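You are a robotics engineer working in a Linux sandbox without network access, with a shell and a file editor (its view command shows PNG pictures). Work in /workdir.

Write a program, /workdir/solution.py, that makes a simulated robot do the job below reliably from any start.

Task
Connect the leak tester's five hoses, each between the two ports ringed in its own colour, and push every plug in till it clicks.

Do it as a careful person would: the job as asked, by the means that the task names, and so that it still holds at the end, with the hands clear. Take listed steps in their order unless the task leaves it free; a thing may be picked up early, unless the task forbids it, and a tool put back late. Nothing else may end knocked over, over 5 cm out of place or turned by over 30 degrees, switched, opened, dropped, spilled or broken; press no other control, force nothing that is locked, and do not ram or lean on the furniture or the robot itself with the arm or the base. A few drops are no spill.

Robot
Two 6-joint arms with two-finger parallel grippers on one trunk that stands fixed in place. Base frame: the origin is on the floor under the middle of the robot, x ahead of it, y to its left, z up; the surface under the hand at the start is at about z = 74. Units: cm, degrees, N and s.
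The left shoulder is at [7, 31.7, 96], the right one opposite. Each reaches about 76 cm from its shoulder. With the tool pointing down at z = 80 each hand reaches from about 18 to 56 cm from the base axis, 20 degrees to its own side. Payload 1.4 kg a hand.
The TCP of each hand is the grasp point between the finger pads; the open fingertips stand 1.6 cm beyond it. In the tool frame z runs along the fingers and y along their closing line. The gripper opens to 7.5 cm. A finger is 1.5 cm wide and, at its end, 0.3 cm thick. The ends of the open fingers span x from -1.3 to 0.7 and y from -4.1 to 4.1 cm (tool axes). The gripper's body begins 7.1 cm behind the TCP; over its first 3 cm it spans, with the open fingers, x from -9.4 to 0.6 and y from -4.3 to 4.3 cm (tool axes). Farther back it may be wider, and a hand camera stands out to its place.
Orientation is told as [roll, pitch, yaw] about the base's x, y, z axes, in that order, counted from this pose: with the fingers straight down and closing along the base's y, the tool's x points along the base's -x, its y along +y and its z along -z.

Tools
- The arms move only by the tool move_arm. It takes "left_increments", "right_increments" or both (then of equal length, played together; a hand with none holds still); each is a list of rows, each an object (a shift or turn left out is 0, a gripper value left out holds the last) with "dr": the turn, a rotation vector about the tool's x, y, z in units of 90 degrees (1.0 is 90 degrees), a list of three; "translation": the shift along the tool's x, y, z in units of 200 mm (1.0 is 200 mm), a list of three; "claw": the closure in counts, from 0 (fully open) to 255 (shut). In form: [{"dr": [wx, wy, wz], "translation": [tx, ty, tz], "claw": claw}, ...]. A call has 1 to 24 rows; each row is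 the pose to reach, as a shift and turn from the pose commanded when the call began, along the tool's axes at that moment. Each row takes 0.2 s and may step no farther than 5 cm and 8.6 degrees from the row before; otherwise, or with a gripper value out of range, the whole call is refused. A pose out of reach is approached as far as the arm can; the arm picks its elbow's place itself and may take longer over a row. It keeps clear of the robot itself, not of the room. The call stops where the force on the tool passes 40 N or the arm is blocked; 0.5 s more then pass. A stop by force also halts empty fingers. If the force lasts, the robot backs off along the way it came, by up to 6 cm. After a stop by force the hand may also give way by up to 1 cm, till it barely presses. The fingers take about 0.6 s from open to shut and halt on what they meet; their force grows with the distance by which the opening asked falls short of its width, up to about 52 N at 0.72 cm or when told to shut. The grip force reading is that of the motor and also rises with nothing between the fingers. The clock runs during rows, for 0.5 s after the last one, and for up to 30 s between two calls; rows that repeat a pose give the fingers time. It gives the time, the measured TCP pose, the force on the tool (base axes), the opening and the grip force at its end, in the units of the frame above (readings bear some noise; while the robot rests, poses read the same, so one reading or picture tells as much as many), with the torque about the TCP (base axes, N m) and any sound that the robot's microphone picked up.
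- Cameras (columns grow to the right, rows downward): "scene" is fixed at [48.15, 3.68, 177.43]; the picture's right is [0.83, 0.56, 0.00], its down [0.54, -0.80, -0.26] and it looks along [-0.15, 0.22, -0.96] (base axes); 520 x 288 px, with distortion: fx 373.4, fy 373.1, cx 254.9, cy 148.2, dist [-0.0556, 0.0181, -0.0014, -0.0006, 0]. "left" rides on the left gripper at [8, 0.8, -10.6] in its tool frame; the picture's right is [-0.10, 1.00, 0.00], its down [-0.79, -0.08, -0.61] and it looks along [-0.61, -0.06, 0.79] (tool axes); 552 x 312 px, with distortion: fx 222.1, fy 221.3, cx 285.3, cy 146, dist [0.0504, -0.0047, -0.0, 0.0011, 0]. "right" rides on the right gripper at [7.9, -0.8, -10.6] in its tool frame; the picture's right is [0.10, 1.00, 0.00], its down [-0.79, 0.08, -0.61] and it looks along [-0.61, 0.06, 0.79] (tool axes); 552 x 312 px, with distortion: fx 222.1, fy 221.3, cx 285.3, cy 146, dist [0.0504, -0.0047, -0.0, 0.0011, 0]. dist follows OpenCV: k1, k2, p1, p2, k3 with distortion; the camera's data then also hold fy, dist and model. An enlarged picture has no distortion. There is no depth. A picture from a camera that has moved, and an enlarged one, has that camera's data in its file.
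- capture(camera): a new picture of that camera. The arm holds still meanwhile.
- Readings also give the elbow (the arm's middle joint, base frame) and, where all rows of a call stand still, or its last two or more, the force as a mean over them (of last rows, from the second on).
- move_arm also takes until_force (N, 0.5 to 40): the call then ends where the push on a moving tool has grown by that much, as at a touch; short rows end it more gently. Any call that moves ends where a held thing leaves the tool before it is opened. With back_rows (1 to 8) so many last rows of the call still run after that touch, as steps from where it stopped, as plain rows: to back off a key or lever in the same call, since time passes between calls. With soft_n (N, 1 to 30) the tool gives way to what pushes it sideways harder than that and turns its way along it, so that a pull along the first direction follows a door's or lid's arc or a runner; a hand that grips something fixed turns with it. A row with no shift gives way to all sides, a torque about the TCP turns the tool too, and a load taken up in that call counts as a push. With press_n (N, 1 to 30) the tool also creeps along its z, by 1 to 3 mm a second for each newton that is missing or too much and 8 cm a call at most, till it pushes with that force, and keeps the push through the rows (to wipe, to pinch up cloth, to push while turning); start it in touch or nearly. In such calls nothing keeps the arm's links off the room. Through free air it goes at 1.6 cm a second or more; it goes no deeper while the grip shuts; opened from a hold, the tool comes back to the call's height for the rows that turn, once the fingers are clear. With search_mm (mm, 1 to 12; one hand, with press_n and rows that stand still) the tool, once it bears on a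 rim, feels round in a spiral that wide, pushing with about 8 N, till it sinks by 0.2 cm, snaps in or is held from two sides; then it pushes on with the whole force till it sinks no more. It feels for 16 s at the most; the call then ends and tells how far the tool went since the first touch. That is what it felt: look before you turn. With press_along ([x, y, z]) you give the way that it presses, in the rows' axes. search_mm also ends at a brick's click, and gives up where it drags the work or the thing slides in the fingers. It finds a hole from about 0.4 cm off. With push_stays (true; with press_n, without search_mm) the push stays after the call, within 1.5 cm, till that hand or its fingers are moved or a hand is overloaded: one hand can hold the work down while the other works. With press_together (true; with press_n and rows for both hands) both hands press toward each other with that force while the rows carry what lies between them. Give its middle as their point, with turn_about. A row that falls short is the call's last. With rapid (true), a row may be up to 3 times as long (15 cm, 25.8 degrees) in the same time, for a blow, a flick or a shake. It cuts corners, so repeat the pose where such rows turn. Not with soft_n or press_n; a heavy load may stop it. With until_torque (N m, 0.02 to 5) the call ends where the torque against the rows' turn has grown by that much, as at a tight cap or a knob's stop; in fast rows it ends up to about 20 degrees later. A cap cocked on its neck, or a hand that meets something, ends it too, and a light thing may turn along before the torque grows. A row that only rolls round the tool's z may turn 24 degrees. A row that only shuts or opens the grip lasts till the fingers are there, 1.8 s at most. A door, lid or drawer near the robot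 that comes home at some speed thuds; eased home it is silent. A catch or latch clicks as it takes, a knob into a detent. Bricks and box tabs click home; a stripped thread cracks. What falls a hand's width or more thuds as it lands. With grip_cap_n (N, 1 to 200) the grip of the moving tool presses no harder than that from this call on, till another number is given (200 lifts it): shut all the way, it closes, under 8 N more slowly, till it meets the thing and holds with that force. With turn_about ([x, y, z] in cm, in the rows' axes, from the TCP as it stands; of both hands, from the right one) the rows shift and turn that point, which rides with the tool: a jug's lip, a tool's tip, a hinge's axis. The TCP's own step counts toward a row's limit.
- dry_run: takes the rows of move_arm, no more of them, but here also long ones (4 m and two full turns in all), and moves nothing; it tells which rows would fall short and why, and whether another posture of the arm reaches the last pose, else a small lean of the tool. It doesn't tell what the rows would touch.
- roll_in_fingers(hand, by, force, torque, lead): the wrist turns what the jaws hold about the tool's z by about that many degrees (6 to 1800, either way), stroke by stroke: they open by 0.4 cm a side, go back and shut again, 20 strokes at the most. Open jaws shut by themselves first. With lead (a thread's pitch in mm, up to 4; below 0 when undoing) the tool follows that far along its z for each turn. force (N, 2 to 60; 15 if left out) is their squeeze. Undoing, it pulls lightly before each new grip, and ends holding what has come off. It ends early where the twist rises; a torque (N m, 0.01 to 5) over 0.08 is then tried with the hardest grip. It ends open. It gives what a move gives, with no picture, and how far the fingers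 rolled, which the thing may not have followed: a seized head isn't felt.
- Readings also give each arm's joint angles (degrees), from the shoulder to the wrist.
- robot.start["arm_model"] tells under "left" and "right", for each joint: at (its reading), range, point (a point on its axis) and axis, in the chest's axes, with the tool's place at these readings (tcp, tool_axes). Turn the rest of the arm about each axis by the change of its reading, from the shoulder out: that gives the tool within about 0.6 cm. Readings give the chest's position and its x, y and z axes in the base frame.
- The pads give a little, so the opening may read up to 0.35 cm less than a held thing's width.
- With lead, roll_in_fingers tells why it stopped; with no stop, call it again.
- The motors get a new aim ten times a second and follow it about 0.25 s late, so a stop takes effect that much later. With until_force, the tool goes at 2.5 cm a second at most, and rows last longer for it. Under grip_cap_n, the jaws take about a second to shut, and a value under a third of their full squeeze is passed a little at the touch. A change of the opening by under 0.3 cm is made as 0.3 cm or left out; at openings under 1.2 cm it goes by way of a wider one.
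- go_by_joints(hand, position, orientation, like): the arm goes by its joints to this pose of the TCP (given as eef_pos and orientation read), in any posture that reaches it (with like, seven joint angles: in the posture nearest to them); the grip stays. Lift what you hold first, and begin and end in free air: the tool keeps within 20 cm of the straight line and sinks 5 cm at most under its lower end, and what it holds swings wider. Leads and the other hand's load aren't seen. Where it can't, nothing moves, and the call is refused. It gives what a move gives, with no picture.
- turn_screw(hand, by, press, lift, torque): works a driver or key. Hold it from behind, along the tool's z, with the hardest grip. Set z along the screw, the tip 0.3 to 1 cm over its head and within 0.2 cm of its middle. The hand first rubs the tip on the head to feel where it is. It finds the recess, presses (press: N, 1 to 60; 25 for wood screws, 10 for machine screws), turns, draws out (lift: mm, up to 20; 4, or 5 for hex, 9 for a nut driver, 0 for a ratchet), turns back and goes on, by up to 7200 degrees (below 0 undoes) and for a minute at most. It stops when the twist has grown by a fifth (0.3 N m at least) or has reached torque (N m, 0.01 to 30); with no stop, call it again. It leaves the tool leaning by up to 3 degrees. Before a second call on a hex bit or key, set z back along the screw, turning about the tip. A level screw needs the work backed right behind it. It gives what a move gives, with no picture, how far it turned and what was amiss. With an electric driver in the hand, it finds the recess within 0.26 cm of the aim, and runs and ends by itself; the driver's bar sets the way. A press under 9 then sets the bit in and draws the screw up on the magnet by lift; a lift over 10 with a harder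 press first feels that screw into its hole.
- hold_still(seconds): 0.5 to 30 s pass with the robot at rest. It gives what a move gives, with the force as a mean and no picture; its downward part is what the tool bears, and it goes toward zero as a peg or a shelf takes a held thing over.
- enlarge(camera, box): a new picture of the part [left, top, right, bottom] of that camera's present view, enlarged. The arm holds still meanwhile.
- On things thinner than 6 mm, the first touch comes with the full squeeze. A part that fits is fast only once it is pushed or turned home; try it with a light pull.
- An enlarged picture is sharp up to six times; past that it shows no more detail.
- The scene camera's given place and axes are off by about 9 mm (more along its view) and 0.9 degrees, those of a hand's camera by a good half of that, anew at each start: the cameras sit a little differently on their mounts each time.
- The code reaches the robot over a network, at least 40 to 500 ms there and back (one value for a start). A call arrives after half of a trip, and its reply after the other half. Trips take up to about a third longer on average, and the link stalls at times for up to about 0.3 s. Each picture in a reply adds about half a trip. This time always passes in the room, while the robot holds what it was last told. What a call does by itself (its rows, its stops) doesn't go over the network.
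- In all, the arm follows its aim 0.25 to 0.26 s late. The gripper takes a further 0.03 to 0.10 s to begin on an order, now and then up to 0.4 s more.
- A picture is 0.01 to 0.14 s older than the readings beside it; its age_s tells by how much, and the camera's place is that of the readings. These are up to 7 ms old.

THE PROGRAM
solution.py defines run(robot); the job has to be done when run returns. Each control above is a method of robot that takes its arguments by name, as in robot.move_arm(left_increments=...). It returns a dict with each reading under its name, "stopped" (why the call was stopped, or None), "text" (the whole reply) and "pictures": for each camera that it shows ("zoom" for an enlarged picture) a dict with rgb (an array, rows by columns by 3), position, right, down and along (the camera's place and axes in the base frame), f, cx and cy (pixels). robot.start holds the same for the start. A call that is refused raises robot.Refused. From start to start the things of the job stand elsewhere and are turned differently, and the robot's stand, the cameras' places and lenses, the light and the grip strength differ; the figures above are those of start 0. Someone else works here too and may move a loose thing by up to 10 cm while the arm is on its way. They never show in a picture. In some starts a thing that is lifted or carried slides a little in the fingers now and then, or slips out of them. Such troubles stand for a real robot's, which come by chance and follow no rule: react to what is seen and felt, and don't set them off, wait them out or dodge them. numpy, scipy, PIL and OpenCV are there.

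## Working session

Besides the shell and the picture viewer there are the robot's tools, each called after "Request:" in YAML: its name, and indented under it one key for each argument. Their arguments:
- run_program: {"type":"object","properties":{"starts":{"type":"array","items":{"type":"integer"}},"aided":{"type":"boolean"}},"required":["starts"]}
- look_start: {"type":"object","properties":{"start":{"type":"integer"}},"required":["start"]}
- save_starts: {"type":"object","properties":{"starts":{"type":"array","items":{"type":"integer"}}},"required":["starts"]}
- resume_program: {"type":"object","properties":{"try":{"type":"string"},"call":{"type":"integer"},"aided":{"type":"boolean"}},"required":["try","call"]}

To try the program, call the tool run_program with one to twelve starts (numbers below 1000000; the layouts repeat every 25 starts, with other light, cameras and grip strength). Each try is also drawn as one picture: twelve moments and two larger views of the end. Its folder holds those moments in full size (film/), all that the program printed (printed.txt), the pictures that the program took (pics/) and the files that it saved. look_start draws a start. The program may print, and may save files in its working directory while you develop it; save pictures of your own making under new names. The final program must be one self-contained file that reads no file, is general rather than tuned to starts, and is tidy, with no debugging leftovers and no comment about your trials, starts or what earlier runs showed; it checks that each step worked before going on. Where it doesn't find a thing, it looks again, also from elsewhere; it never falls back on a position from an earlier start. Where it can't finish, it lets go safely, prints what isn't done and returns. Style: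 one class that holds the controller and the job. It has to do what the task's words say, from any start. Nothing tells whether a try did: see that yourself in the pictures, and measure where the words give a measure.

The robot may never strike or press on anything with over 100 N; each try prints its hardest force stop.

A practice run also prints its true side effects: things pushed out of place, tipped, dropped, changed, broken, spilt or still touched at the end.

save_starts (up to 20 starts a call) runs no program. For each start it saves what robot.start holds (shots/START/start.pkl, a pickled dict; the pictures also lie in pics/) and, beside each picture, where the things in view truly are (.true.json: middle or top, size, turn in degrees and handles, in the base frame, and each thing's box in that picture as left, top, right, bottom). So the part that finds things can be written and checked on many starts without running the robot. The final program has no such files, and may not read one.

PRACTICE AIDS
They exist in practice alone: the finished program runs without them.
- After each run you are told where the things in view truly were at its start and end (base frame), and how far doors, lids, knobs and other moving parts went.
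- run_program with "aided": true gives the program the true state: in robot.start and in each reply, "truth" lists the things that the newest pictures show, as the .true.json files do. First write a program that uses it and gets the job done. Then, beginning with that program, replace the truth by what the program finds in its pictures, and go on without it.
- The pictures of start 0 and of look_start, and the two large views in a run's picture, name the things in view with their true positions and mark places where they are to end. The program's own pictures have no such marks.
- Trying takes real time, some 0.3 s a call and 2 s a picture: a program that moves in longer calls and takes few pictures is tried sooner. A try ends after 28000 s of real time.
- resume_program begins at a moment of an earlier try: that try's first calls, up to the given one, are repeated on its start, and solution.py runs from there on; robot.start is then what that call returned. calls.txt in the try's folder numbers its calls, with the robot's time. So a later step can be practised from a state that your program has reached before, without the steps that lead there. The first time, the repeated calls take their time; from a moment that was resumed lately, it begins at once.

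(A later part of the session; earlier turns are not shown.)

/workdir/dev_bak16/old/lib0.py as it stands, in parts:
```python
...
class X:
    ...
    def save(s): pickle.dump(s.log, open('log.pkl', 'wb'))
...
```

Request:
run_program:
  starts: [1023,1025,1026,1027,1028,1029,1030,1031,1032,1033,1034,1035]

```text
start 1023: the program ran to its end; ended at 1019 s after 549 calls; force stops 0; side effects: none; picture: runs/046_start1023/film.png
truly, at the start (base frame, cm): blue hose middle [45.8, 54.6, 74.4]; blue plug middle [42.6, 70.6, 74.7], turned 12.0 degrees; blue plug middle [49.0, 38.6, 74.7], turned -169.0 degrees; red hose middle [61.3, 39.8, 74.4]; red plug middle [62.6, 56.0, 74.7], turned -5.0 degrees; red plug middle [59.8, 23.5, 74.7], turned 175.0 degrees; white hose middle [57.3, 55.5, 74.4]; white plug middle [56.4, 71.8, 74.7], turned 4.0 degrees; white plug middle [58.2, 39.2, 74.7], turned 179.0 degrees; green hose middle [47.7, 6.6, 74.4]; green plug middle [49.9, 22.7, 74.7], turned -7.0 degrees; green plug middle [45.5, -9.6, 74.7], turned 168.0 degrees; yellow hose middle [63.3, 21.2, 74.4]; yellow plug middle [62.4, 37.5, 74.7], turned 3.0 degrees; yellow plug middle [64.2, 4.9, 74.7], turned -177.0 degrees; leak tester middle [32.7, 35.7, 76.8], turned -85.0 degrees
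truly, at the end (base frame, cm): blue hose middle [24.9, 25.1, 84.9]; blue plug middle [25.0, 30.3, 79.7], turned 157.0 degrees; blue plug middle [32.8, 23.7, 80.7], turned -75.0 degrees; red hose middle [29.1, 48.7, 88.7]; red plug middle [24.0, 51.3, 79.7], turned -110.0 degrees; red plug middle [31.8, 44.6, 80.7], turned 179.0 degrees; white hose middle [29.8, 30.3, 86.2]; white plug middle [25.3, 23.3, 79.7], turned 139.0 degrees; white plug middle [32.1, 37.7, 80.7], turned -167.0 degrees; green hose middle [25.9, 45.2, 86.8]; green plug middle [31.5, 51.7, 80.7], turned -10.0 degrees; green plug middle [24.6, 37.3, 79.7], turned -86.0 degrees; yellow hose middle [30.6, 37.9, 87.3]; yellow plug middle [32.4, 30.7, 80.7], turned -7.0 degrees; yellow plug middle [24.4, 44.3, 79.7], turned 24.0 degrees; hand nut middle [35.8, -24.2, 90.9], turned -90.0 degrees
All ten plugs have clicked home.

start 1025: the program ran to its end; ended at 1007 s after 594 calls; force stops 0; side effects: none; picture: runs/046_start1025/film.png
truly, at the start (base frame, cm): blue hose middle [53.2, 45.0, 74.5]; blue plug middle [54.7, 61.2, 74.7], turned -11.0 degrees; blue plug middle [53.2, 28.7, 74.7], turned -177.0 degrees; red hose middle [38.8, 46.3, 74.4]; red plug middle [35.3, 62.2, 74.7], turned 34.0 degrees; red plug middle [42.2, 30.4, 74.7], turned -169.0 degrees; white hose middle [54.0, 53.3, 74.4]; white plug middle [50.6, 69.3, 74.7], turned -170.0 degrees; white plug middle [58.1, 37.5, 74.7], turned 13.0 degrees; green hose middle [39.0, 8.9, 74.4]; green plug middle [45.1, 24.1, 74.7], turned -21.0 degrees; green plug middle [33.0, -6.2, 74.7], turned -18.0 degrees; yellow hose middle [60.9, 25.2, 74.4]; yellow plug middle [65.1, 41.0, 74.7], turned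 -15.0 degrees; yellow plug middle [56.7, 9.4, 74.7], turned 165.0 degrees; worn segment middle [24.8, -12.2, 75.4], turned -55.0 degrees
truly, at the end (base frame, cm): blue hose middle [22.0, 24.0, 84.8]; blue plug middle [21.8, 29.5, 79.7], turned 110.0 degrees; blue plug middle [29.6, 22.7, 80.7], turned -9.0 degrees; red hose middle [26.8, 48.1, 88.6]; red plug middle [21.2, 50.5, 79.7], turned -111.0 degrees; red plug middle [28.8, 43.8, 80.7], turned -166.0 degrees; white hose middle [26.6, 29.2, 86.4]; white plug middle [22.1, 22.5, 79.7], turned 155.0 degrees; white plug middle [29.1, 36.8, 80.7], turned 170.0 degrees; green hose middle [23.1, 44.4, 85.2]; green plug middle [28.6, 50.7, 80.7], turned -11.0 degrees; green plug middle [21.6, 36.5, 79.7], turned -64.0 degrees; yellow hose middle [26.9, 36.9, 87.8]; yellow plug middle [21.3, 43.4, 79.7], turned -152.0 degrees; yellow plug middle [29.3, 29.7, 80.7], turned -176.0 degrees; hand nut middle [30.8, -24.2, 90.9], turned -90.0 degrees
Setback: the green plug was missed
All ten plugs have clicked home.

start 1026: the program ran to its end; ended at 898 s after 575 calls; force stops 0; side effects: none; picture: runs/046_start1026/film.png
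truly, at the start (base frame, cm): blue hose middle [52.9, 56.0, 74.4]; blue plug middle [52.9, 72.3, 74.7], turned 1.0 degrees; blue plug middle [52.9, 39.7, 74.7], turned 179.0 degrees; red hose middle [50.3, 45.6, 74.4]; red plug middle [47.6, 61.7, 74.7], turned 9.0 degrees; red plug middle [52.9, 29.5, 74.7], turned -170.0 degrees; white hose middle [62.8, 55.8, 74.4]; white plug middle [61.7, 72.1, 74.7], turned 4.0 degrees; white plug middle [63.8, 39.6, 74.7], turned 180.0 degrees; green hose middle [52.6, 6.8, 74.4]; green plug middle [57.5, 22.3, 74.7], turned -17.0 degrees; green plug middle [47.8, -8.8, 74.7], turned 159.0 degrees; yellow hose middle [68.2, 21.5, 74.4]; yellow plug middle [72.0, 37.4, 74.7], turned -14.0 degrees; yellow plug middle [64.3, 5.7, 74.7], turned 166.0 degrees; worn segment middle [34.8, -12.2, 75.4], turned -55.0 degrees
truly, at the end (base frame, cm): blue hose middle [25.4, 21.0, 85.1]; blue plug middle [24.8, 26.8, 79.7], turned -131.0 degrees; blue plug middle [32.7, 20.3, 80.7], turned -164.0 degrees; red hose middle [28.5, 45.3, 88.8]; red plug middle [23.4, 47.8, 79.7], turned -86.0 degrees; red plug middle [31.3, 41.3, 80.7], turned -164.0 degrees; white hose middle [29.7, 26.8, 88.0]; white plug middle [25.2, 19.9, 79.7], turned 140.0 degrees; white plug middle [31.8, 34.3, 80.7], turned -166.0 degrees; green hose middle [28.6, 40.7, 86.5]; green plug middle [30.9, 48.3, 80.7], turned -7.0 degrees; green plug middle [24.3, 33.8, 79.8], turned -43.0 degrees; yellow hose middle [28.1, 34.2, 88.4]; yellow plug middle [32.2, 27.3, 80.8], turned 21.0 degrees; yellow plug middle [23.9, 40.7, 79.7], turned 27.0 degrees; leak tester middle [33.4, 32.6, 76.8], turned -86.0 degrees
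Setback: the plug has left the fingers
All ten plugs have clicked home.

start 1027: the program ran to its end; ended at 899 s after 556 calls; force stops 0; side effects: none; picture: runs/046_start1027/film.png
truly, at the start (base frame, cm): blue hose middle [51.1, 45.2, 74.4]; blue plug middle [51.8, 61.5, 74.7], turned 178.0 degrees; blue plug middle [50.6, 28.9, 74.7], turned -1.0 degrees; red hose middle [67.5, 36.1, 74.7]; red plug middle [69.6, 52.3, 74.7], turned -13.0 degrees; red plug middle [66.6, 19.8, 74.7], turned -179.0 degrees; white hose middle [67.7, 47.8, 74.4]; white plug middle [61.8, 63.1, 74.7], turned 19.0 degrees; white plug middle [73.5, 32.6, 74.7], turned -159.0 degrees; green hose middle [57.2, 23.4, 74.4]; green plug middle [54.6, 39.5, 74.7], turned 4.0 degrees; green plug middle [61.8, 7.8, 74.7], turned -159.0 degrees; yellow hose middle [61.9, 14.9, 74.4]; yellow plug middle [56.8, 30.4, 74.7], turned -162.0 degrees; yellow plug middle [67.6, -0.4, 74.7], turned 20.0 degrees; hand nut middle [40.8, -29.2, 90.9], turned -90.0 degrees
truly, at the end (base frame, cm): blue hose middle [26.4, 23.2, 84.8]; blue plug middle [26.2, 28.5, 79.7], turned -138.0 degrees; blue plug middle [33.7, 21.5, 80.7], turned -169.0 degrees; red hose middle [32.4, 47.1, 88.0]; red plug middle [33.7, 42.5, 80.7], turned -11.0 degrees; red plug middle [26.2, 49.5, 79.7], turned 44.0 degrees; white hose middle [30.7, 28.1, 86.7]; white plug middle [26.2, 21.5, 79.7], turned 137.0 degrees; white plug middle [33.7, 35.6, 80.7], turned -171.0 degrees; green hose middle [28.2, 43.5, 85.3]; green plug middle [33.7, 49.5, 80.7], turned 9.0 degrees; green plug middle [26.2, 35.6, 79.7], turned -68.0 degrees; yellow hose middle [31.4, 36.2, 87.9]; yellow plug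 middle [33.7, 28.5, 80.7], turned 30.0 degrees; yellow plug middle [26.2, 42.5, 79.7], turned 41.0 degrees; hand nut middle [40.8, -29.2, 90.9], turned -90.0 degrees
Setback: the yellow plug was missed
All ten plugs have clicked home.

start 1028: the program ran to its end; ended at 842 s after 519 calls; force stops 0; side effects: none; picture: runs/046_start1028/film.png
truly, at the start (base frame, cm): blue hose middle [50.0, 53.8, 74.4]; blue plug middle [50.0, 70.1, 74.7], turned 1.0 degrees; blue plug middle [50.0, 37.5, 74.7], turned 179.0 degrees; red hose middle [58.1, 47.7, 74.6]; red plug middle [51.7, 62.7, 74.7], turned 18.0 degrees; red plug middle [66.5, 33.8, 74.7], turned -142.0 degrees; white hose middle [60.5, 50.3, 74.4]; white plug middle [61.3, 66.6, 74.7], turned -178.0 degrees; white plug middle [58.3, 34.2, 74.7], turned -11.0 degrees; green hose middle [50.8, 11.8, 74.4]; green plug middle [51.7, 28.1, 74.7], turned -3.0 degrees; green plug middle [49.9, -4.4, 74.7], turned 173.0 degrees; yellow hose middle [54.7, 14.0, 74.4]; yellow plug middle [55.4, 30.3, 74.7], turned -2.0 degrees; yellow plug middle [53.9, -2.3, 74.7], turned 177.0 degrees; worn segment middle [29.8, -12.2, 75.4], turned -55.0 degrees
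truly, at the end (base frame, cm): blue hose middle [24.1, 26.0, 84.9]; blue plug middle [24.3, 31.3, 79.7], turned -120.0 degrees; blue plug middle [30.9, 23.5, 80.7], turned -173.0 degrees; red hose middle [30.0, 49.3, 88.9]; red plug middle [26.6, 52.2, 79.7], turned 89.0 degrees; red plug middle [33.3, 44.4, 80.7], turned -18.0 degrees; white hose middle [29.3, 30.4, 88.0]; white plug middle [23.5, 24.4, 79.7], turned 131.0 degrees; white plug middle [32.5, 37.4, 80.7], turned -177.0 degrees; green hose middle [27.4, 45.9, 85.8]; green plug middle [34.1, 51.4, 80.7], turned -11.0 degrees; green plug middle [25.0, 38.2, 79.7], turned -50.0 degrees; yellow hose middle [28.0, 38.4, 88.5]; yellow plug middle [31.7, 30.5, 80.9], turned -12.0 degrees; yellow plug middle [25.8, 45.2, 79.8], turned 46.0 degrees; hand nut middle [35.8, -24.2, 90.9], turned -90.0 degrees
All ten plugs have clicked home.

start 1029: the program ran to its end; ended at 989 s after 521 calls; force stops 0; side effects: none; picture: runs/046_start1029/film.png
truly, at the start (base frame, cm): blue hose middle [47.4, 54.6, 74.4]; blue plug middle [45.6, 70.8, 74.7], turned 7.0 degrees; blue plug middle [49.2, 38.4, 74.7], turned -174.0 degrees; red hose middle [64.7, 41.0, 74.4]; red plug middle [64.7, 57.2, 74.7], turned -6.0 degrees; red plug middle [68.9, 25.6, 74.7], turned -153.0 degrees; white hose middle [62.3, 52.0, 74.6]; white plug middle [60.0, 68.1, 74.7], turned -173.0 degrees; white plug middle [65.6, 36.0, 74.7], turned 0.0 degrees; green hose middle [61.4, 22.3, 74.4]; green plug middle [60.7, 38.6, 74.7], turned -178.0 degrees; green plug middle [62.5, 6.0, 74.7], turned 3.0 degrees; yellow hose middle [58.0, 13.1, 74.4]; yellow plug middle [57.3, 29.4, 74.7], turned 3.0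 degrees; yellow plug middle [58.6, -3.2, 74.7], turned -178.0 degrees; worn segment middle [29.8, -12.2, 75.4], turned -55.0 degrees
truly, at the end (base frame, cm): blue hose middle [24.4, 22.2, 84.4]; blue plug middle [24.1, 27.7, 79.7], turned -134.0 degrees; blue plug middle [31.8, 20.8, 80.7], turned -167.0 degrees; red hose middle [27.8, 45.8, 88.9]; red plug middle [23.8, 48.7, 79.7], turned -112.0 degrees; red plug middle [31.3, 41.8, 80.8], turned -164.0 degrees; white hose middle [29.7, 27.4, 87.7]; white plug middle [24.3, 20.7, 79.7], turned 133.0 degrees; white plug middle [31.5, 34.8, 80.7], turned -169.0 degrees; green hose middle [29.6, 41.5, 87.7]; green plug middle [31.2, 48.8, 80.7], turned 11.0 degrees; green plug middle [24.0, 34.7, 79.7], turned -63.0 degrees; yellow hose middle [29.0, 35.2, 86.4]; yellow plug middle [31.6, 27.8, 80.7], turned -7.0 degrees; yellow plug middle [23.8, 41.7, 79.7], turned 33.0 degrees; hand nut middle [35.8, -24.2, 90.9], turned -90.0 degrees
All ten plugs have clicked home.

start 1030: the program ran to its end; ended at 1029 s after 591 calls; force stops 0; side effects: none; picture: runs/046_start1030/film.png
truly, at the start (base frame, cm): blue hose middle [45.0, 48.8, 74.4]; blue plug middle [45.0, 65.1, 74.7], turned 0.0 degrees; blue plug middle [45.0, 32.5, 74.7], turned 180.0 degrees; red hose middle [55.6, 43.1, 74.4]; red plug middle [54.6, 59.3, 74.7], turned -2.0 degrees; red plug middle [58.9, 27.2, 74.7], turned -172.0 degrees; white hose middle [54.0, 39.8, 74.7]; white plug middle [58.6, 55.5, 74.7], turned -19.0 degrees; white plug middle [49.3, 24.2, 74.7], turned 165.0 degrees; green hose middle [45.5, 7.0, 74.4]; green plug middle [45.3, 23.3, 74.7], turned 1.0 degrees; green plug middle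 [45.7, -9.3, 74.7], turned 177.0 degrees; yellow hose middle [57.3, 17.3, 74.4]; yellow plug middle [61.8, 33.0, 74.7], turned 166.0 degrees; yellow plug middle [52.9, 1.6, 74.7], turned -16.0 degrees; leak tester middle [28.2, 36.2, 76.8], turned -85.0 degrees
truly, at the end (base frame, cm): blue hose middle [28.9, 29.1, 87.6]; blue plug middle [22.7, 31.2, 79.7], turned -112.0 degrees; blue plug middle [30.4, 24.4, 80.7], turned 171.0 degrees; red hose middle [26.2, 49.4, 88.9]; red plug middle [22.3, 52.2, 79.7], turned -109.0 degrees; red plug middle [29.9, 45.4, 80.8], turned 173.0 degrees; white hose middle [23.4, 31.7, 84.4]; white plug middle [22.9, 24.2, 79.7], turned -111.0 degrees; white plug middle [30.1, 38.4, 80.8], turned 97.0 degrees; green hose middle [28.0, 44.9, 87.8]; green plug middle [29.7, 52.4, 80.7], turned 12.0 degrees; green plug middle [22.6, 38.2, 79.7], turned -64.0 degrees; yellow hose middle [23.3, 37.5, 84.5]; yellow plug middle [30.2, 31.4, 80.7], turned -8.0 degrees; yellow plug middle [22.4, 45.2, 79.7], turned 42.0 degrees; hand nut middle [30.8, -29.2, 90.9], turned -90.0 degrees
All ten plugs have clicked home.

start 1031: the program ran to its end; ended at 834 s after 518 calls; force stops 0; side effects: none; picture: runs/046_start1031/film.png
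truly, at the start (base frame, cm): blue hose middle [48.8, 54.0, 74.4]; blue plug middle [47.6, 70.2, 74.7], turned 4.0 degrees; blue plug middle [49.9, 37.7, 74.7], turned -177.0 degrees; red hose middle [61.2, 43.5, 74.7]; red plug middle [52.7, 57.4, 74.7], turned 25.0 degrees; red plug middle [71.5, 30.9, 74.7], turned -134.0 degrees; white hose middle [45.3, 47.6, 74.4]; white plug middle [44.3, 63.9, 74.7], turned 4.0 degrees; white plug middle [46.2, 31.3, 74.7], turned 179.0 degrees; green hose middle [45.4, 7.0, 74.4]; green plug middle [46.2, 23.3, 74.7], turned -2.0 degrees; green plug middle [44.6, -9.3, 74.7], turned 173.0 degrees; yellow hose middle [64.7, 28.8, 74.4]; yellow plug middle [67.4, 44.8, 74.7], turned 165.0 degrees; yellow plug middle [64.8, 12.6, 74.7], turned 5.0 degrees; leak tester middle [31.0, 39.4, 76.8], turned -91.0 degrees
truly, at the end (base frame, cm): blue hose middle [22.2, 28.7, 84.7]; blue plug middle [21.9, 34.4, 79.7], turned -106.0 degrees; blue plug middle [29.2, 27.3, 80.7], turned 171.0 degrees; red hose middle [28.0, 52.5, 88.4]; red plug middle [22.4, 55.4, 79.7], turned -93.0 degrees; red plug middle [29.7, 48.2, 80.7], turned 167.0 degrees; white hose middle [26.7, 33.7, 86.6]; white plug middle [21.7, 27.4, 79.7], turned 132.0 degrees; white plug middle [29.6, 41.3, 80.7], turned 167.0 degrees; green hose middle [28.1, 48.7, 86.5]; green plug middle [29.9, 55.3, 80.7], turned 8.0 degrees; green plug middle [22.0, 41.4, 79.7], turned -54.0 degrees; yellow hose middle [27.3, 41.7, 87.8]; yellow plug middle [29.4, 34.3, 80.7], turned -12.0 degrees; yellow plug middle [22.2, 48.4, 79.7], turned 42.0 degrees; leak tester middle [31.0, 39.4, 76.8], turned -91.0 degrees
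All ten plugs have clicked home.

start 1032: the program ran to its end; ended at 821 s after 517 calls; force stops 0; side effects: none; picture: runs/046_start1032/film.png
truly, at the start (base frame, cm): blue hose middle [58.9, 42.7, 74.4]; blue plug middle [58.8, 59.0, 74.7], turned 1.0 degrees; blue plug middle [58.9, 26.4, 74.7], turned 179.0 degrees; red hose middle [52.3, 51.0, 74.4]; red plug middle [51.3, 67.3, 74.7], turned 4.0 degrees; red plug middle [53.1, 34.7, 74.7], turned -177.0 degrees; white hose middle [64.5, 43.9, 74.4]; white plug middle [63.0, 60.1, 74.7], turned 6.0 degrees; white plug middle [65.9, 27.6, 74.7], turned -179.0 degrees; green hose middle [50.3, 7.0, 74.4]; green plug middle [49.4, 23.3, 74.7], turned 3.0 degrees; green plug middle [51.1, -9.3, 74.7], turned 179.0 degrees; yellow hose middle [56.4, 10.1, 74.4]; yellow plug middle [53.5, 26.2, 74.7], turned 10.0 degrees; yellow plug middle [59.2, -5.9, 74.7], turned -170.0 degrees; worn segment middle [29.8, -17.2, 75.4], turned -55.0 degrees
truly, at the end (base frame, cm): blue hose middle [26.2, 24.3, 85.0]; blue plug middle [25.6, 29.6, 79.7], turned -112.0 degrees; blue plug middle [33.4, 22.9, 80.7], turned 173.0 degrees; red hose middle [30.1, 48.0, 88.6]; red plug middle [24.6, 50.5, 79.7], turned -113.0 degrees; red plug middle [32.4, 43.9, 80.7], turned 172.0 degrees; white hose middle [29.2, 29.8, 88.2]; white plug middle [32.8, 36.9, 80.8], turned 12.0 degrees; white plug middle [26.0, 22.6, 79.7], turned -85.0 degrees; green hose middle [26.4, 44.3, 85.7]; green plug middle [32.1, 50.9, 80.7], turned 11.0 degrees; green plug middle [25.3, 36.5, 79.7], turned -42.0 degrees; yellow hose middle [28.7, 37.4, 88.4]; yellow plug middle [33.1, 29.9, 80.7], turned 26.0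 degrees; yellow plug middle [25.0, 43.5, 79.9], turned 10.0 degrees; hand nut middle [35.8, -29.2, 90.9], turned -90.0 degrees
Setback: the white plug is out of reach
All ten plugs have clicked home.

start 1033: the program ran to its end; ended at 1196 s after 627 calls; force stops 0; side effects: none; picture: runs/046_start1033/film.png
truly, at the start (base frame, cm): blue hose middle [60.0, -6.2, 74.4]; blue plug middle [60.0, 10.1, 74.7], turned 0.0 degrees; blue plug middle [60.0, -22.5, 74.7], turned 180.0 degrees; red hose middle [63.4, -7.4, 74.4]; red plug middle [63.4, 8.9, 74.7], turned 0.0 degrees; red plug middle [63.4, -23.7, 74.7], turned 180.0 degrees; white hose middle [72.3, -24.1, 74.8]; white plug middle [77.4, -8.8, 74.7], turned -12.0 degrees; white plug middle [64.3, -38.2, 74.7], turned 146.0 degrees; green hose middle [54.4, -46.8, 74.4]; green plug middle [57.4, -30.8, 74.7], turned -11.0 degrees; green plug middle [51.2, -62.8, 74.7], turned 169.0 degrees; yellow hose middle [73.5, -37.5, 74.4]; yellow plug middle [72.6, -21.3, 74.7], turned 7.0 degrees; yellow plug middle [72.3, -53.7, 74.7], turned 171.0 degrees; leak tester middle [42.6, -28.1, 76.9], turned -90.0 degrees
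truly, at the end (base frame, cm): blue hose middle [32.8, -36.3, 89.0]; blue plug middle [29.2, -32.9, 79.7], turned -137.0 degrees; blue plug middle [36.4, -40.2, 80.7], turned -148.0 degrees; red hose middle [33.8, -15.6, 89.0]; red plug middle [29.9, -12.0, 79.7], turned -138.0 degrees; red plug middle [37.1, -19.2, 80.7], turned -171.0 degrees; white hose middle [29.8, -32.6, 85.1]; white plug middle [28.9, -40.0, 79.9], turned 80.0 degrees; white plug middle [36.9, -26.2, 80.8], turned -109.0 degrees; green hose middle [30.6, -18.6, 85.8]; green plug middle [37.4, -12.2, 80.8], turned -18.0 degrees; green plug middle [29.4, -26.0, 79.9], turned -54.0 degrees; yellow hose middle [34.7, -25.8, 87.9]; yellow plug middle [36.7, -33.2, 80.7], turned -12.0 degrees; yellow plug middle [29.7, -19.0, 79.7], turned 20.0 degrees; plunger middle [50.8, 47.3, 80.7], turned -90.0 degrees
Setback: the yellow hose was missed
Setback: the arm stopped: stopped in row 1 (right hand): the held thing left the tool; the commanded pose is now the measured one
Setback: the yellow plug was missed
All ten plugs have clicked home.

start 1034: the program ran to its end; ended at 976 s after 539 calls; force stops 0; side effects: none; picture: runs/046_start1034/film.png
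truly, at the start (base frame, cm): blue hose middle [54.3, 55.4, 74.4]; blue plug middle [54.3, 71.7, 74.7], turned 0.0 degrees; blue plug middle [54.2, 39.1, 74.7], turned 179.0 degrees; red hose middle [59.4, 39.5, 75.2]; red plug middle [50.6, 52.6, 75.8], turned 71.0 degrees; red plug middle [63.9, 24.1, 74.8], turned -152.0 degrees; white hose middle [63.6, 53.8, 74.7]; white plug middle [64.9, 70.0, 74.7], turned -6.0 degrees; white plug middle [61.5, 37.6, 74.7], turned 174.0 degrees; green hose middle [54.4, 15.9, 74.4]; green plug middle [55.7, 32.2, 74.7], turned -4.0 degrees; green plug middle [53.2, -0.3, 74.7], turned 171.0 degrees; yellow hose middle [58.9, 13.3, 74.4]; yellow plug middle [60.4, 29.5, 74.7], turned -5.0 degrees; yellow plug middle [57.3, -3.0, 74.7], turned 174.0 degrees; worn segment middle [34.8, -12.2, 75.4], turned -55.0 degrees
truly, at the end (base frame, cm): blue hose middle [25.9, 30.5, 85.3]; blue plug middle [25.1, 36.4, 79.7], turned -133.0 degrees; blue plug middle [32.9, 29.7, 80.7], turned -165.0 degrees; red hose middle [28.1, 53.8, 88.9]; red plug middle [24.2, 57.3, 79.7], turned -111.0 degrees; red plug middle [31.9, 50.7, 80.7], turned 170.0 degrees; white hose middle [29.7, 36.2, 86.2]; white plug middle [25.4, 29.4, 79.7], turned 140.0 degrees; white plug middle [32.3, 43.7, 80.7], turned -168.0 degrees; green hose middle [29.1, 50.0, 87.2]; green plug middle [31.7, 57.7, 80.7], turned 3.0 degrees; green plug middle [24.8, 43.3, 79.7], turned -45.0 degrees; yellow hose middle [29.0, 43.8, 88.2]; yellow plug middle [32.6, 36.7, 80.7], turned -18.0 degrees; yellow plug middle [24.5, 50.3, 79.7], turned 24.0 degrees; leak tester middle [33.9, 42.0, 76.8], turned -87.0 degrees
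All ten plugs have clicked home.

start 1035: the program ran to its end; ended at 830 s after 545 calls; force stops 0; side effects: none; picture: runs/046_start1035/film.png
truly, at the start (base frame, cm): blue hose middle [44.1, 55.1, 74.4]; blue plug middle [45.1, 71.3, 74.7], turned -3.0 degrees; blue plug middle [43.0, 38.8, 74.7], turned 176.0 degrees; red hose middle [48.5, 52.7, 74.4]; red plug middle [48.4, 69.0, 74.7], turned 0.0 degrees; red plug middle [48.3, 36.4, 74.7], turned 178.0 degrees; white hose middle [57.4, 47.8, 74.4]; white plug middle [53.1, 63.6, 74.7], turned 16.0 degrees; white plug middle [61.7, 32.1, 74.7], turned -169.0 degrees; green hose middle [53.8, 18.2, 74.4]; green plug middle [54.8, 34.5, 74.7], turned 179.0 degrees; green plug middle [52.8, 2.0, 74.7], turned -1.0 degrees; yellow hose middle [55.9, 18.0, 74.6]; yellow plug middle [48.7, 32.4, 74.7], turned 35.0 degrees; yellow plug middle [58.5, 2.2, 74.7], turned -177.0 degrees; leak tester middle [27.6, 38.2, 76.8], turned -87.0 degrees
truly, at the end (base frame, cm): blue hose middle [23.8, 27.4, 84.8]; blue plug middle [23.3, 32.8, 79.7], turned -130.0 degrees; blue plug middle [31.0, 25.9, 80.7], turned -143.0 degrees; red hose middle [27.9, 51.0, 88.7]; red plug middle [22.7, 53.7, 79.7], turned -112.0 degrees; red plug middle [30.4, 46.9, 80.7], turned 170.0 degrees; white hose middle [27.7, 32.7, 85.7]; white plug middle [23.5, 25.7, 79.7], turned 139.0 degrees; white plug middle [30.6, 40.0, 80.7], turned -168.0 degrees; green hose middle [24.2, 48.0, 86.3]; green plug middle [30.3, 53.9, 80.7], turned -12.0 degrees; green plug middle [23.1, 39.7, 79.7], turned -65.0 degrees; yellow hose middle [26.0, 40.7, 88.2]; yellow plug middle [30.8, 33.0, 80.7], turned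 77.0 degrees; yellow plug middle [22.9, 46.7, 79.8], turned -38.0 degrees; hand nut middle [30.8, -24.2, 90.9], turned -90.0 degrees
All ten plugs have clicked home.
```

```bash
cd /workdir; for d in runs/046*; do echo "== $d $(tail -1 $d/calls.txt)"; cat $d/printed.txt | cut -c1-200; done
```

```text
== runs/046_start1023 549 1018.7 s move_arm
All ten plugs have clicked home.
== runs/046_start1025 594 1006.8 s move_arm
Setback: the green plug was missed
All ten plugs have clicked home.
== runs/046_start1026 575 898.0 s move_arm
Setback: the plug has left the fingers
All ten plugs have clicked home.
== runs/046_start1027 556 898.9 s move_arm
Setback: the yellow plug was missed
All ten plugs have clicked home.
== runs/046_start1028 519 841.8 s move_arm
All ten plugs have clicked home.
== runs/046_start1029 521 989.0 s move_arm
All ten plugs have clicked home.
== runs/046_start1030 591 1028.4 s move_arm
All ten plugs have clicked home.
== runs/046_start1031 518 833.5 s move_arm
All ten plugs have clicked home.
== runs/046_start1032 517 820.5 s move_arm
Setback: the white plug is out of reach
All ten plugs have clicked home.
== runs/046_start1033 627 1195.3 s move_arm
Setback: the yellow hose was missed
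Setback: the arm stopped: stopped in row 1 (right hand): the held thing left the tool; the commanded pose is now the measured one
Setback: the yellow plug was missed
All ten plugs have clicked home.
== runs/046_start1034 539 976.2 s move_arm
All ten plugs have clicked home.
== runs/046_start1035 545 830.1 s move_arm
All ten plugs have clicked home.
```

```bash
cd /workdir; python3 - <<'E'
from PIL import Image, ImageDraw
import glob
runs=sorted(glob.glob('runs/046_*'))
W,H=640,365
S=Image.new('RGB',(W*3,H*4))
for k,d in enumerate(runs):
    pics=sorted(glob.glob(d+'/pics/*_zoom.png'),key=lambda f:int(f.split('/')[-1].split('_')[0]))
    L=[l.split() for l in open(d+'/calls.txt')]
    last=max(i for i,l in enumerate(L) if l[3]=='go_by_joints')
    n=sum(l[3]=='enlarge' for l in L[last:])
    im=Image.open(pics[-n]).convert('RGB').resize((W,H),Image.LANCZOS); ImageDraw.Draw(im).text((4,4),d[-4:],fill='red'); S.paste(im,(k%3*W,k//3*H))
S.save('tmp/final046.png')
E
ls runs/046_start1033/film
```

```text
00_0s.png
01_36s.png
02_83s.png
03_119s.png
04_198s.png
05_276s.png
06_425s.png
07_587s.png
08_724s.png
09_849s.png
10_1048s.png
11_1196s.png
```

View /workdir/tmp/final046.png

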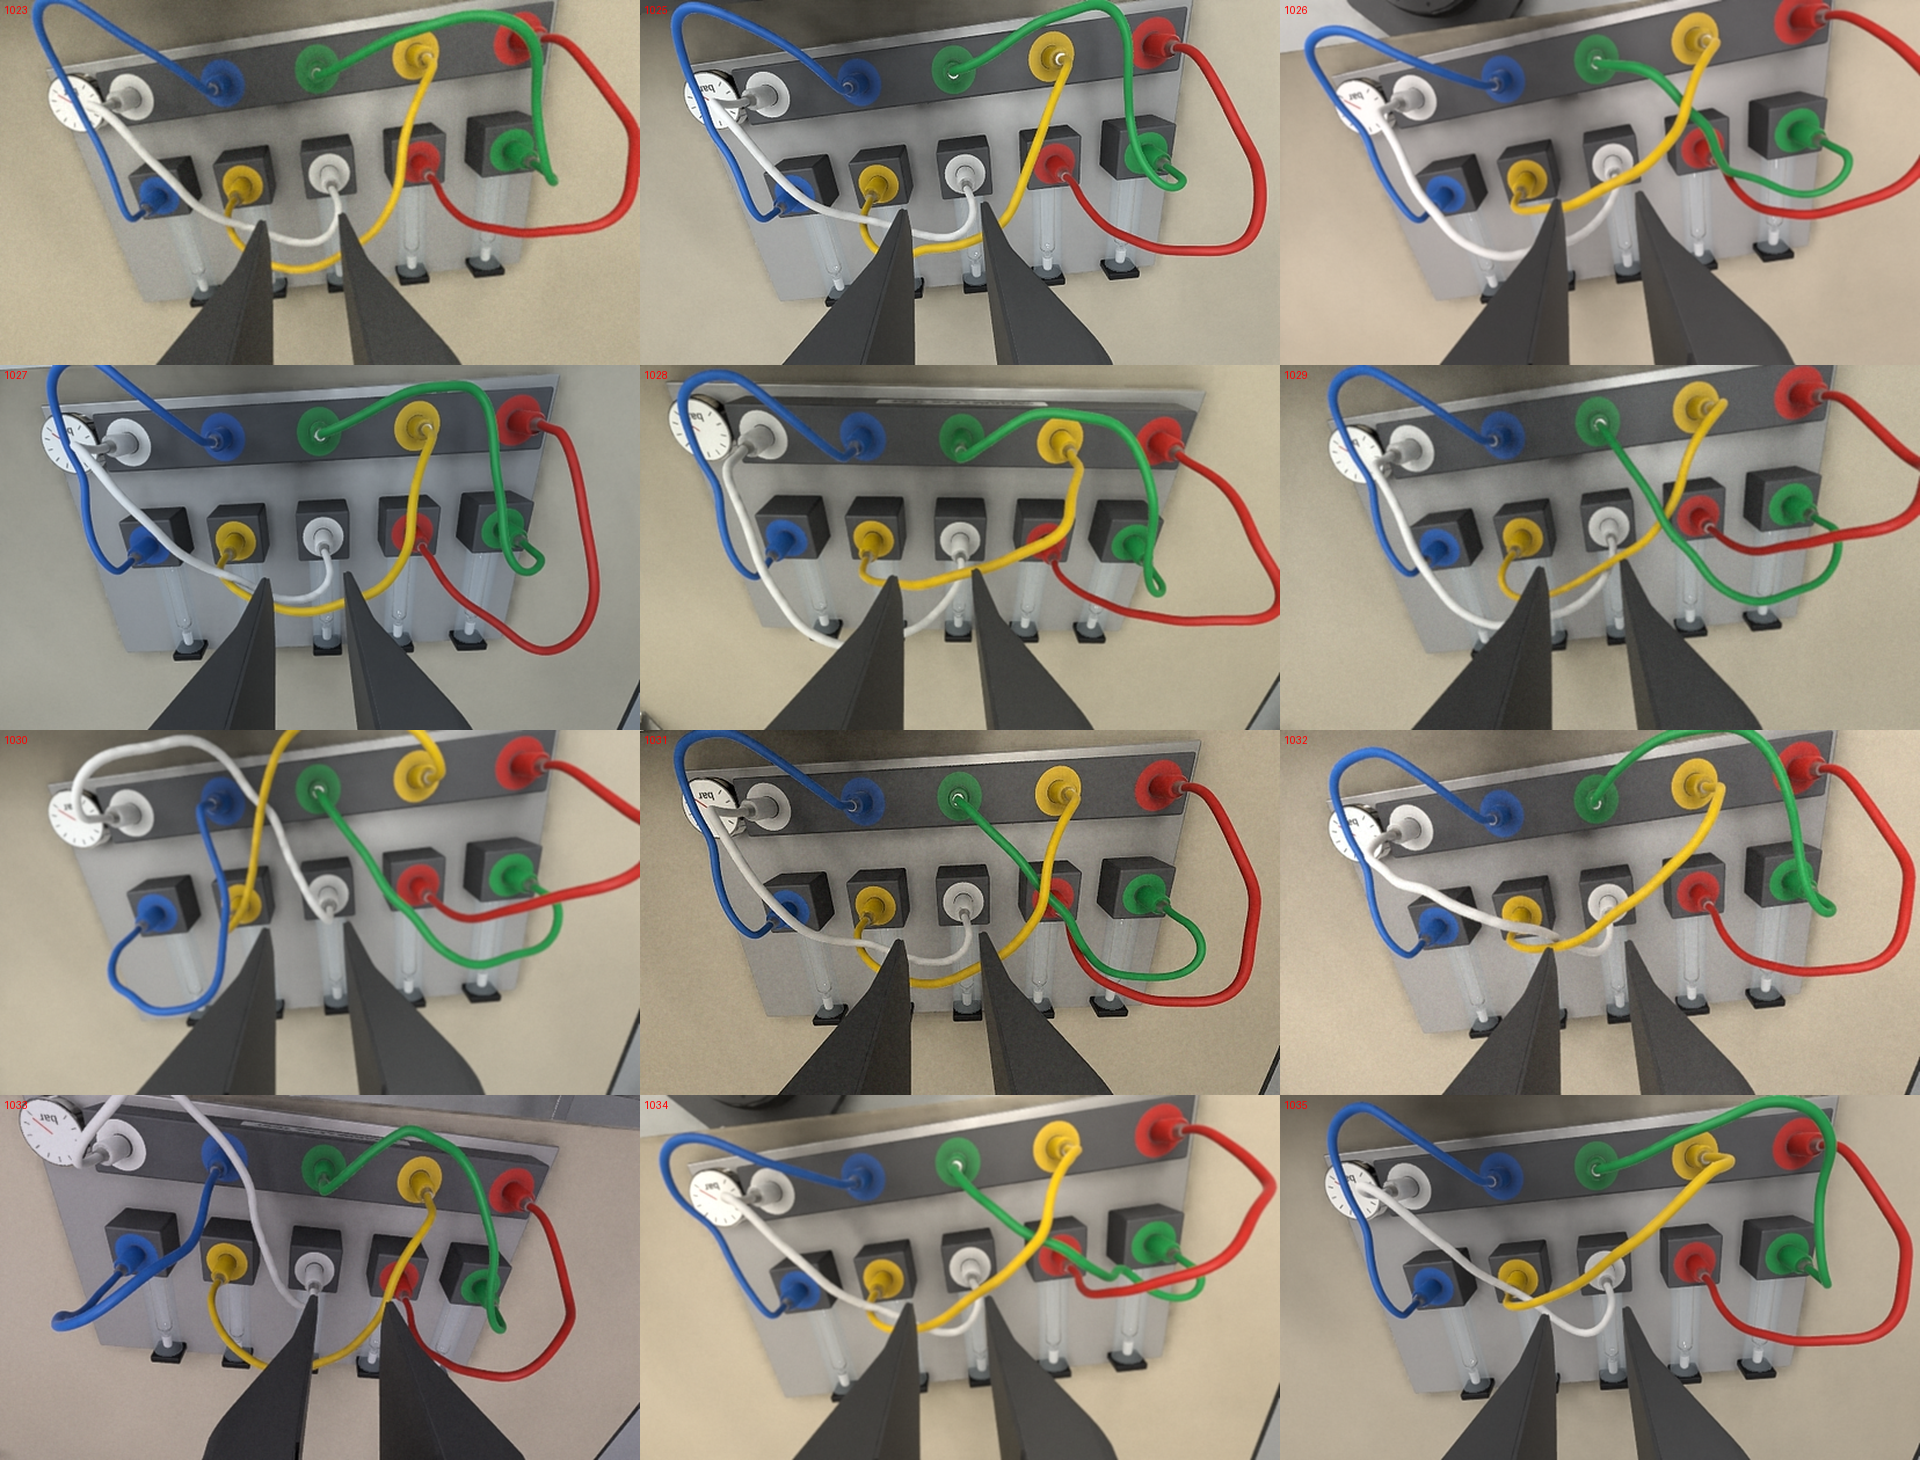

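View /workdir/runs/046_start1033/film.png

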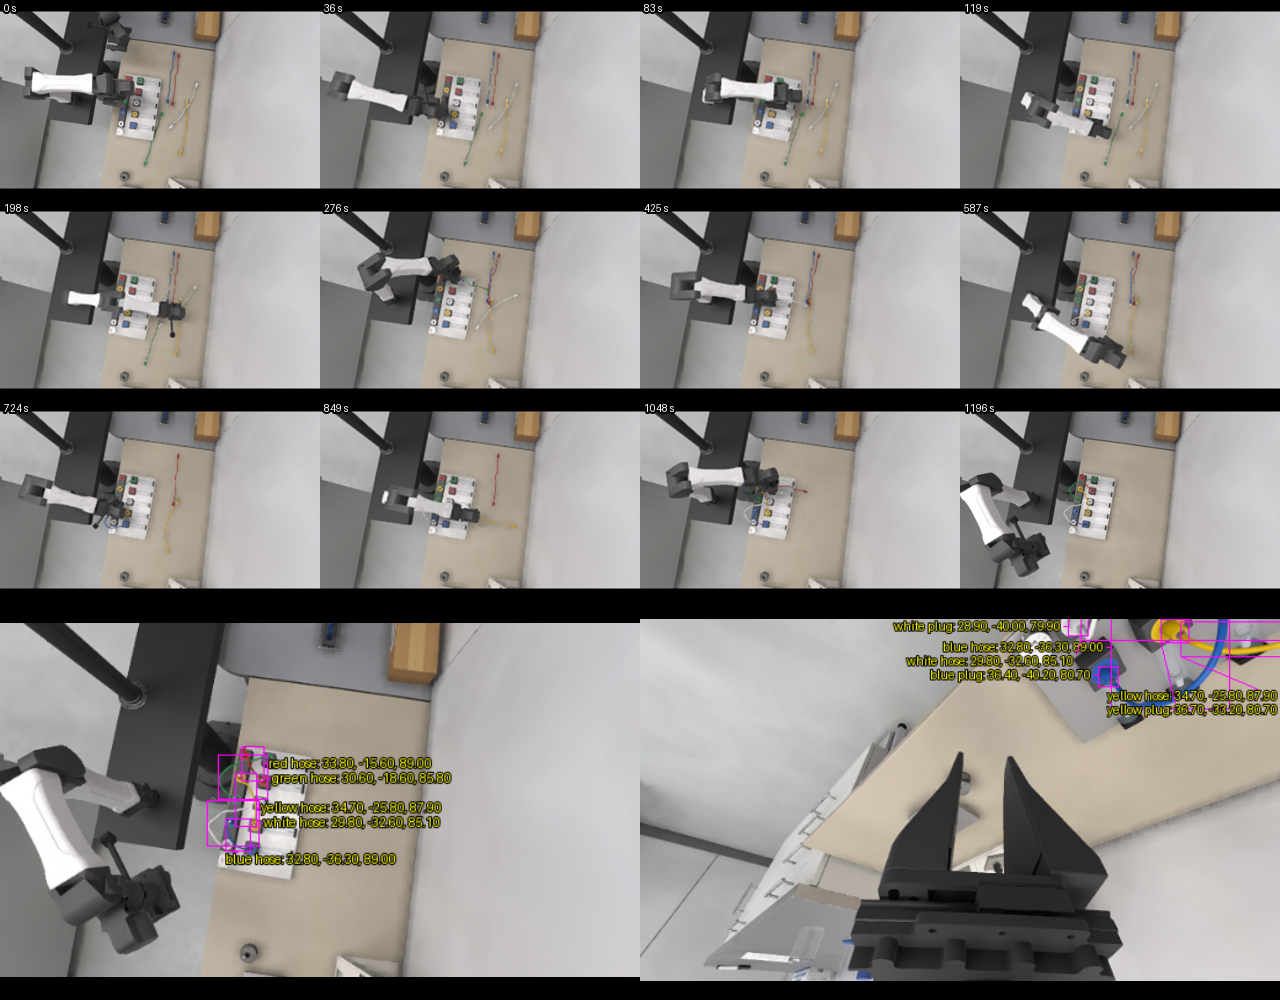

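```bash
cd /workdir; cmp solution.py runs/046_start1035/solution.py && echo "identical to the tested file"; python3 -m py_compile solution.py && echo compiles; grep -cE "^class " solution.py; grep -nE "^(import|from) " solution.py; grep -nE "open\(|pickle|#dbg|truth|say\(" solution.py
```

```text
identical to the tested file
compiles
1
7:import re
8:from itertools import combinations, product
9:from math import acos, asin, atan2, cos, degrees, radians, sin
10:from types import SimpleNamespace
12:import cv2
13:import numpy as np
14:from scipy import ndimage
15:from scipy.optimize import least_squares
16:from scipy.spatial.distance import cdist
17:from scipy.spatial.transform import Rotation
```

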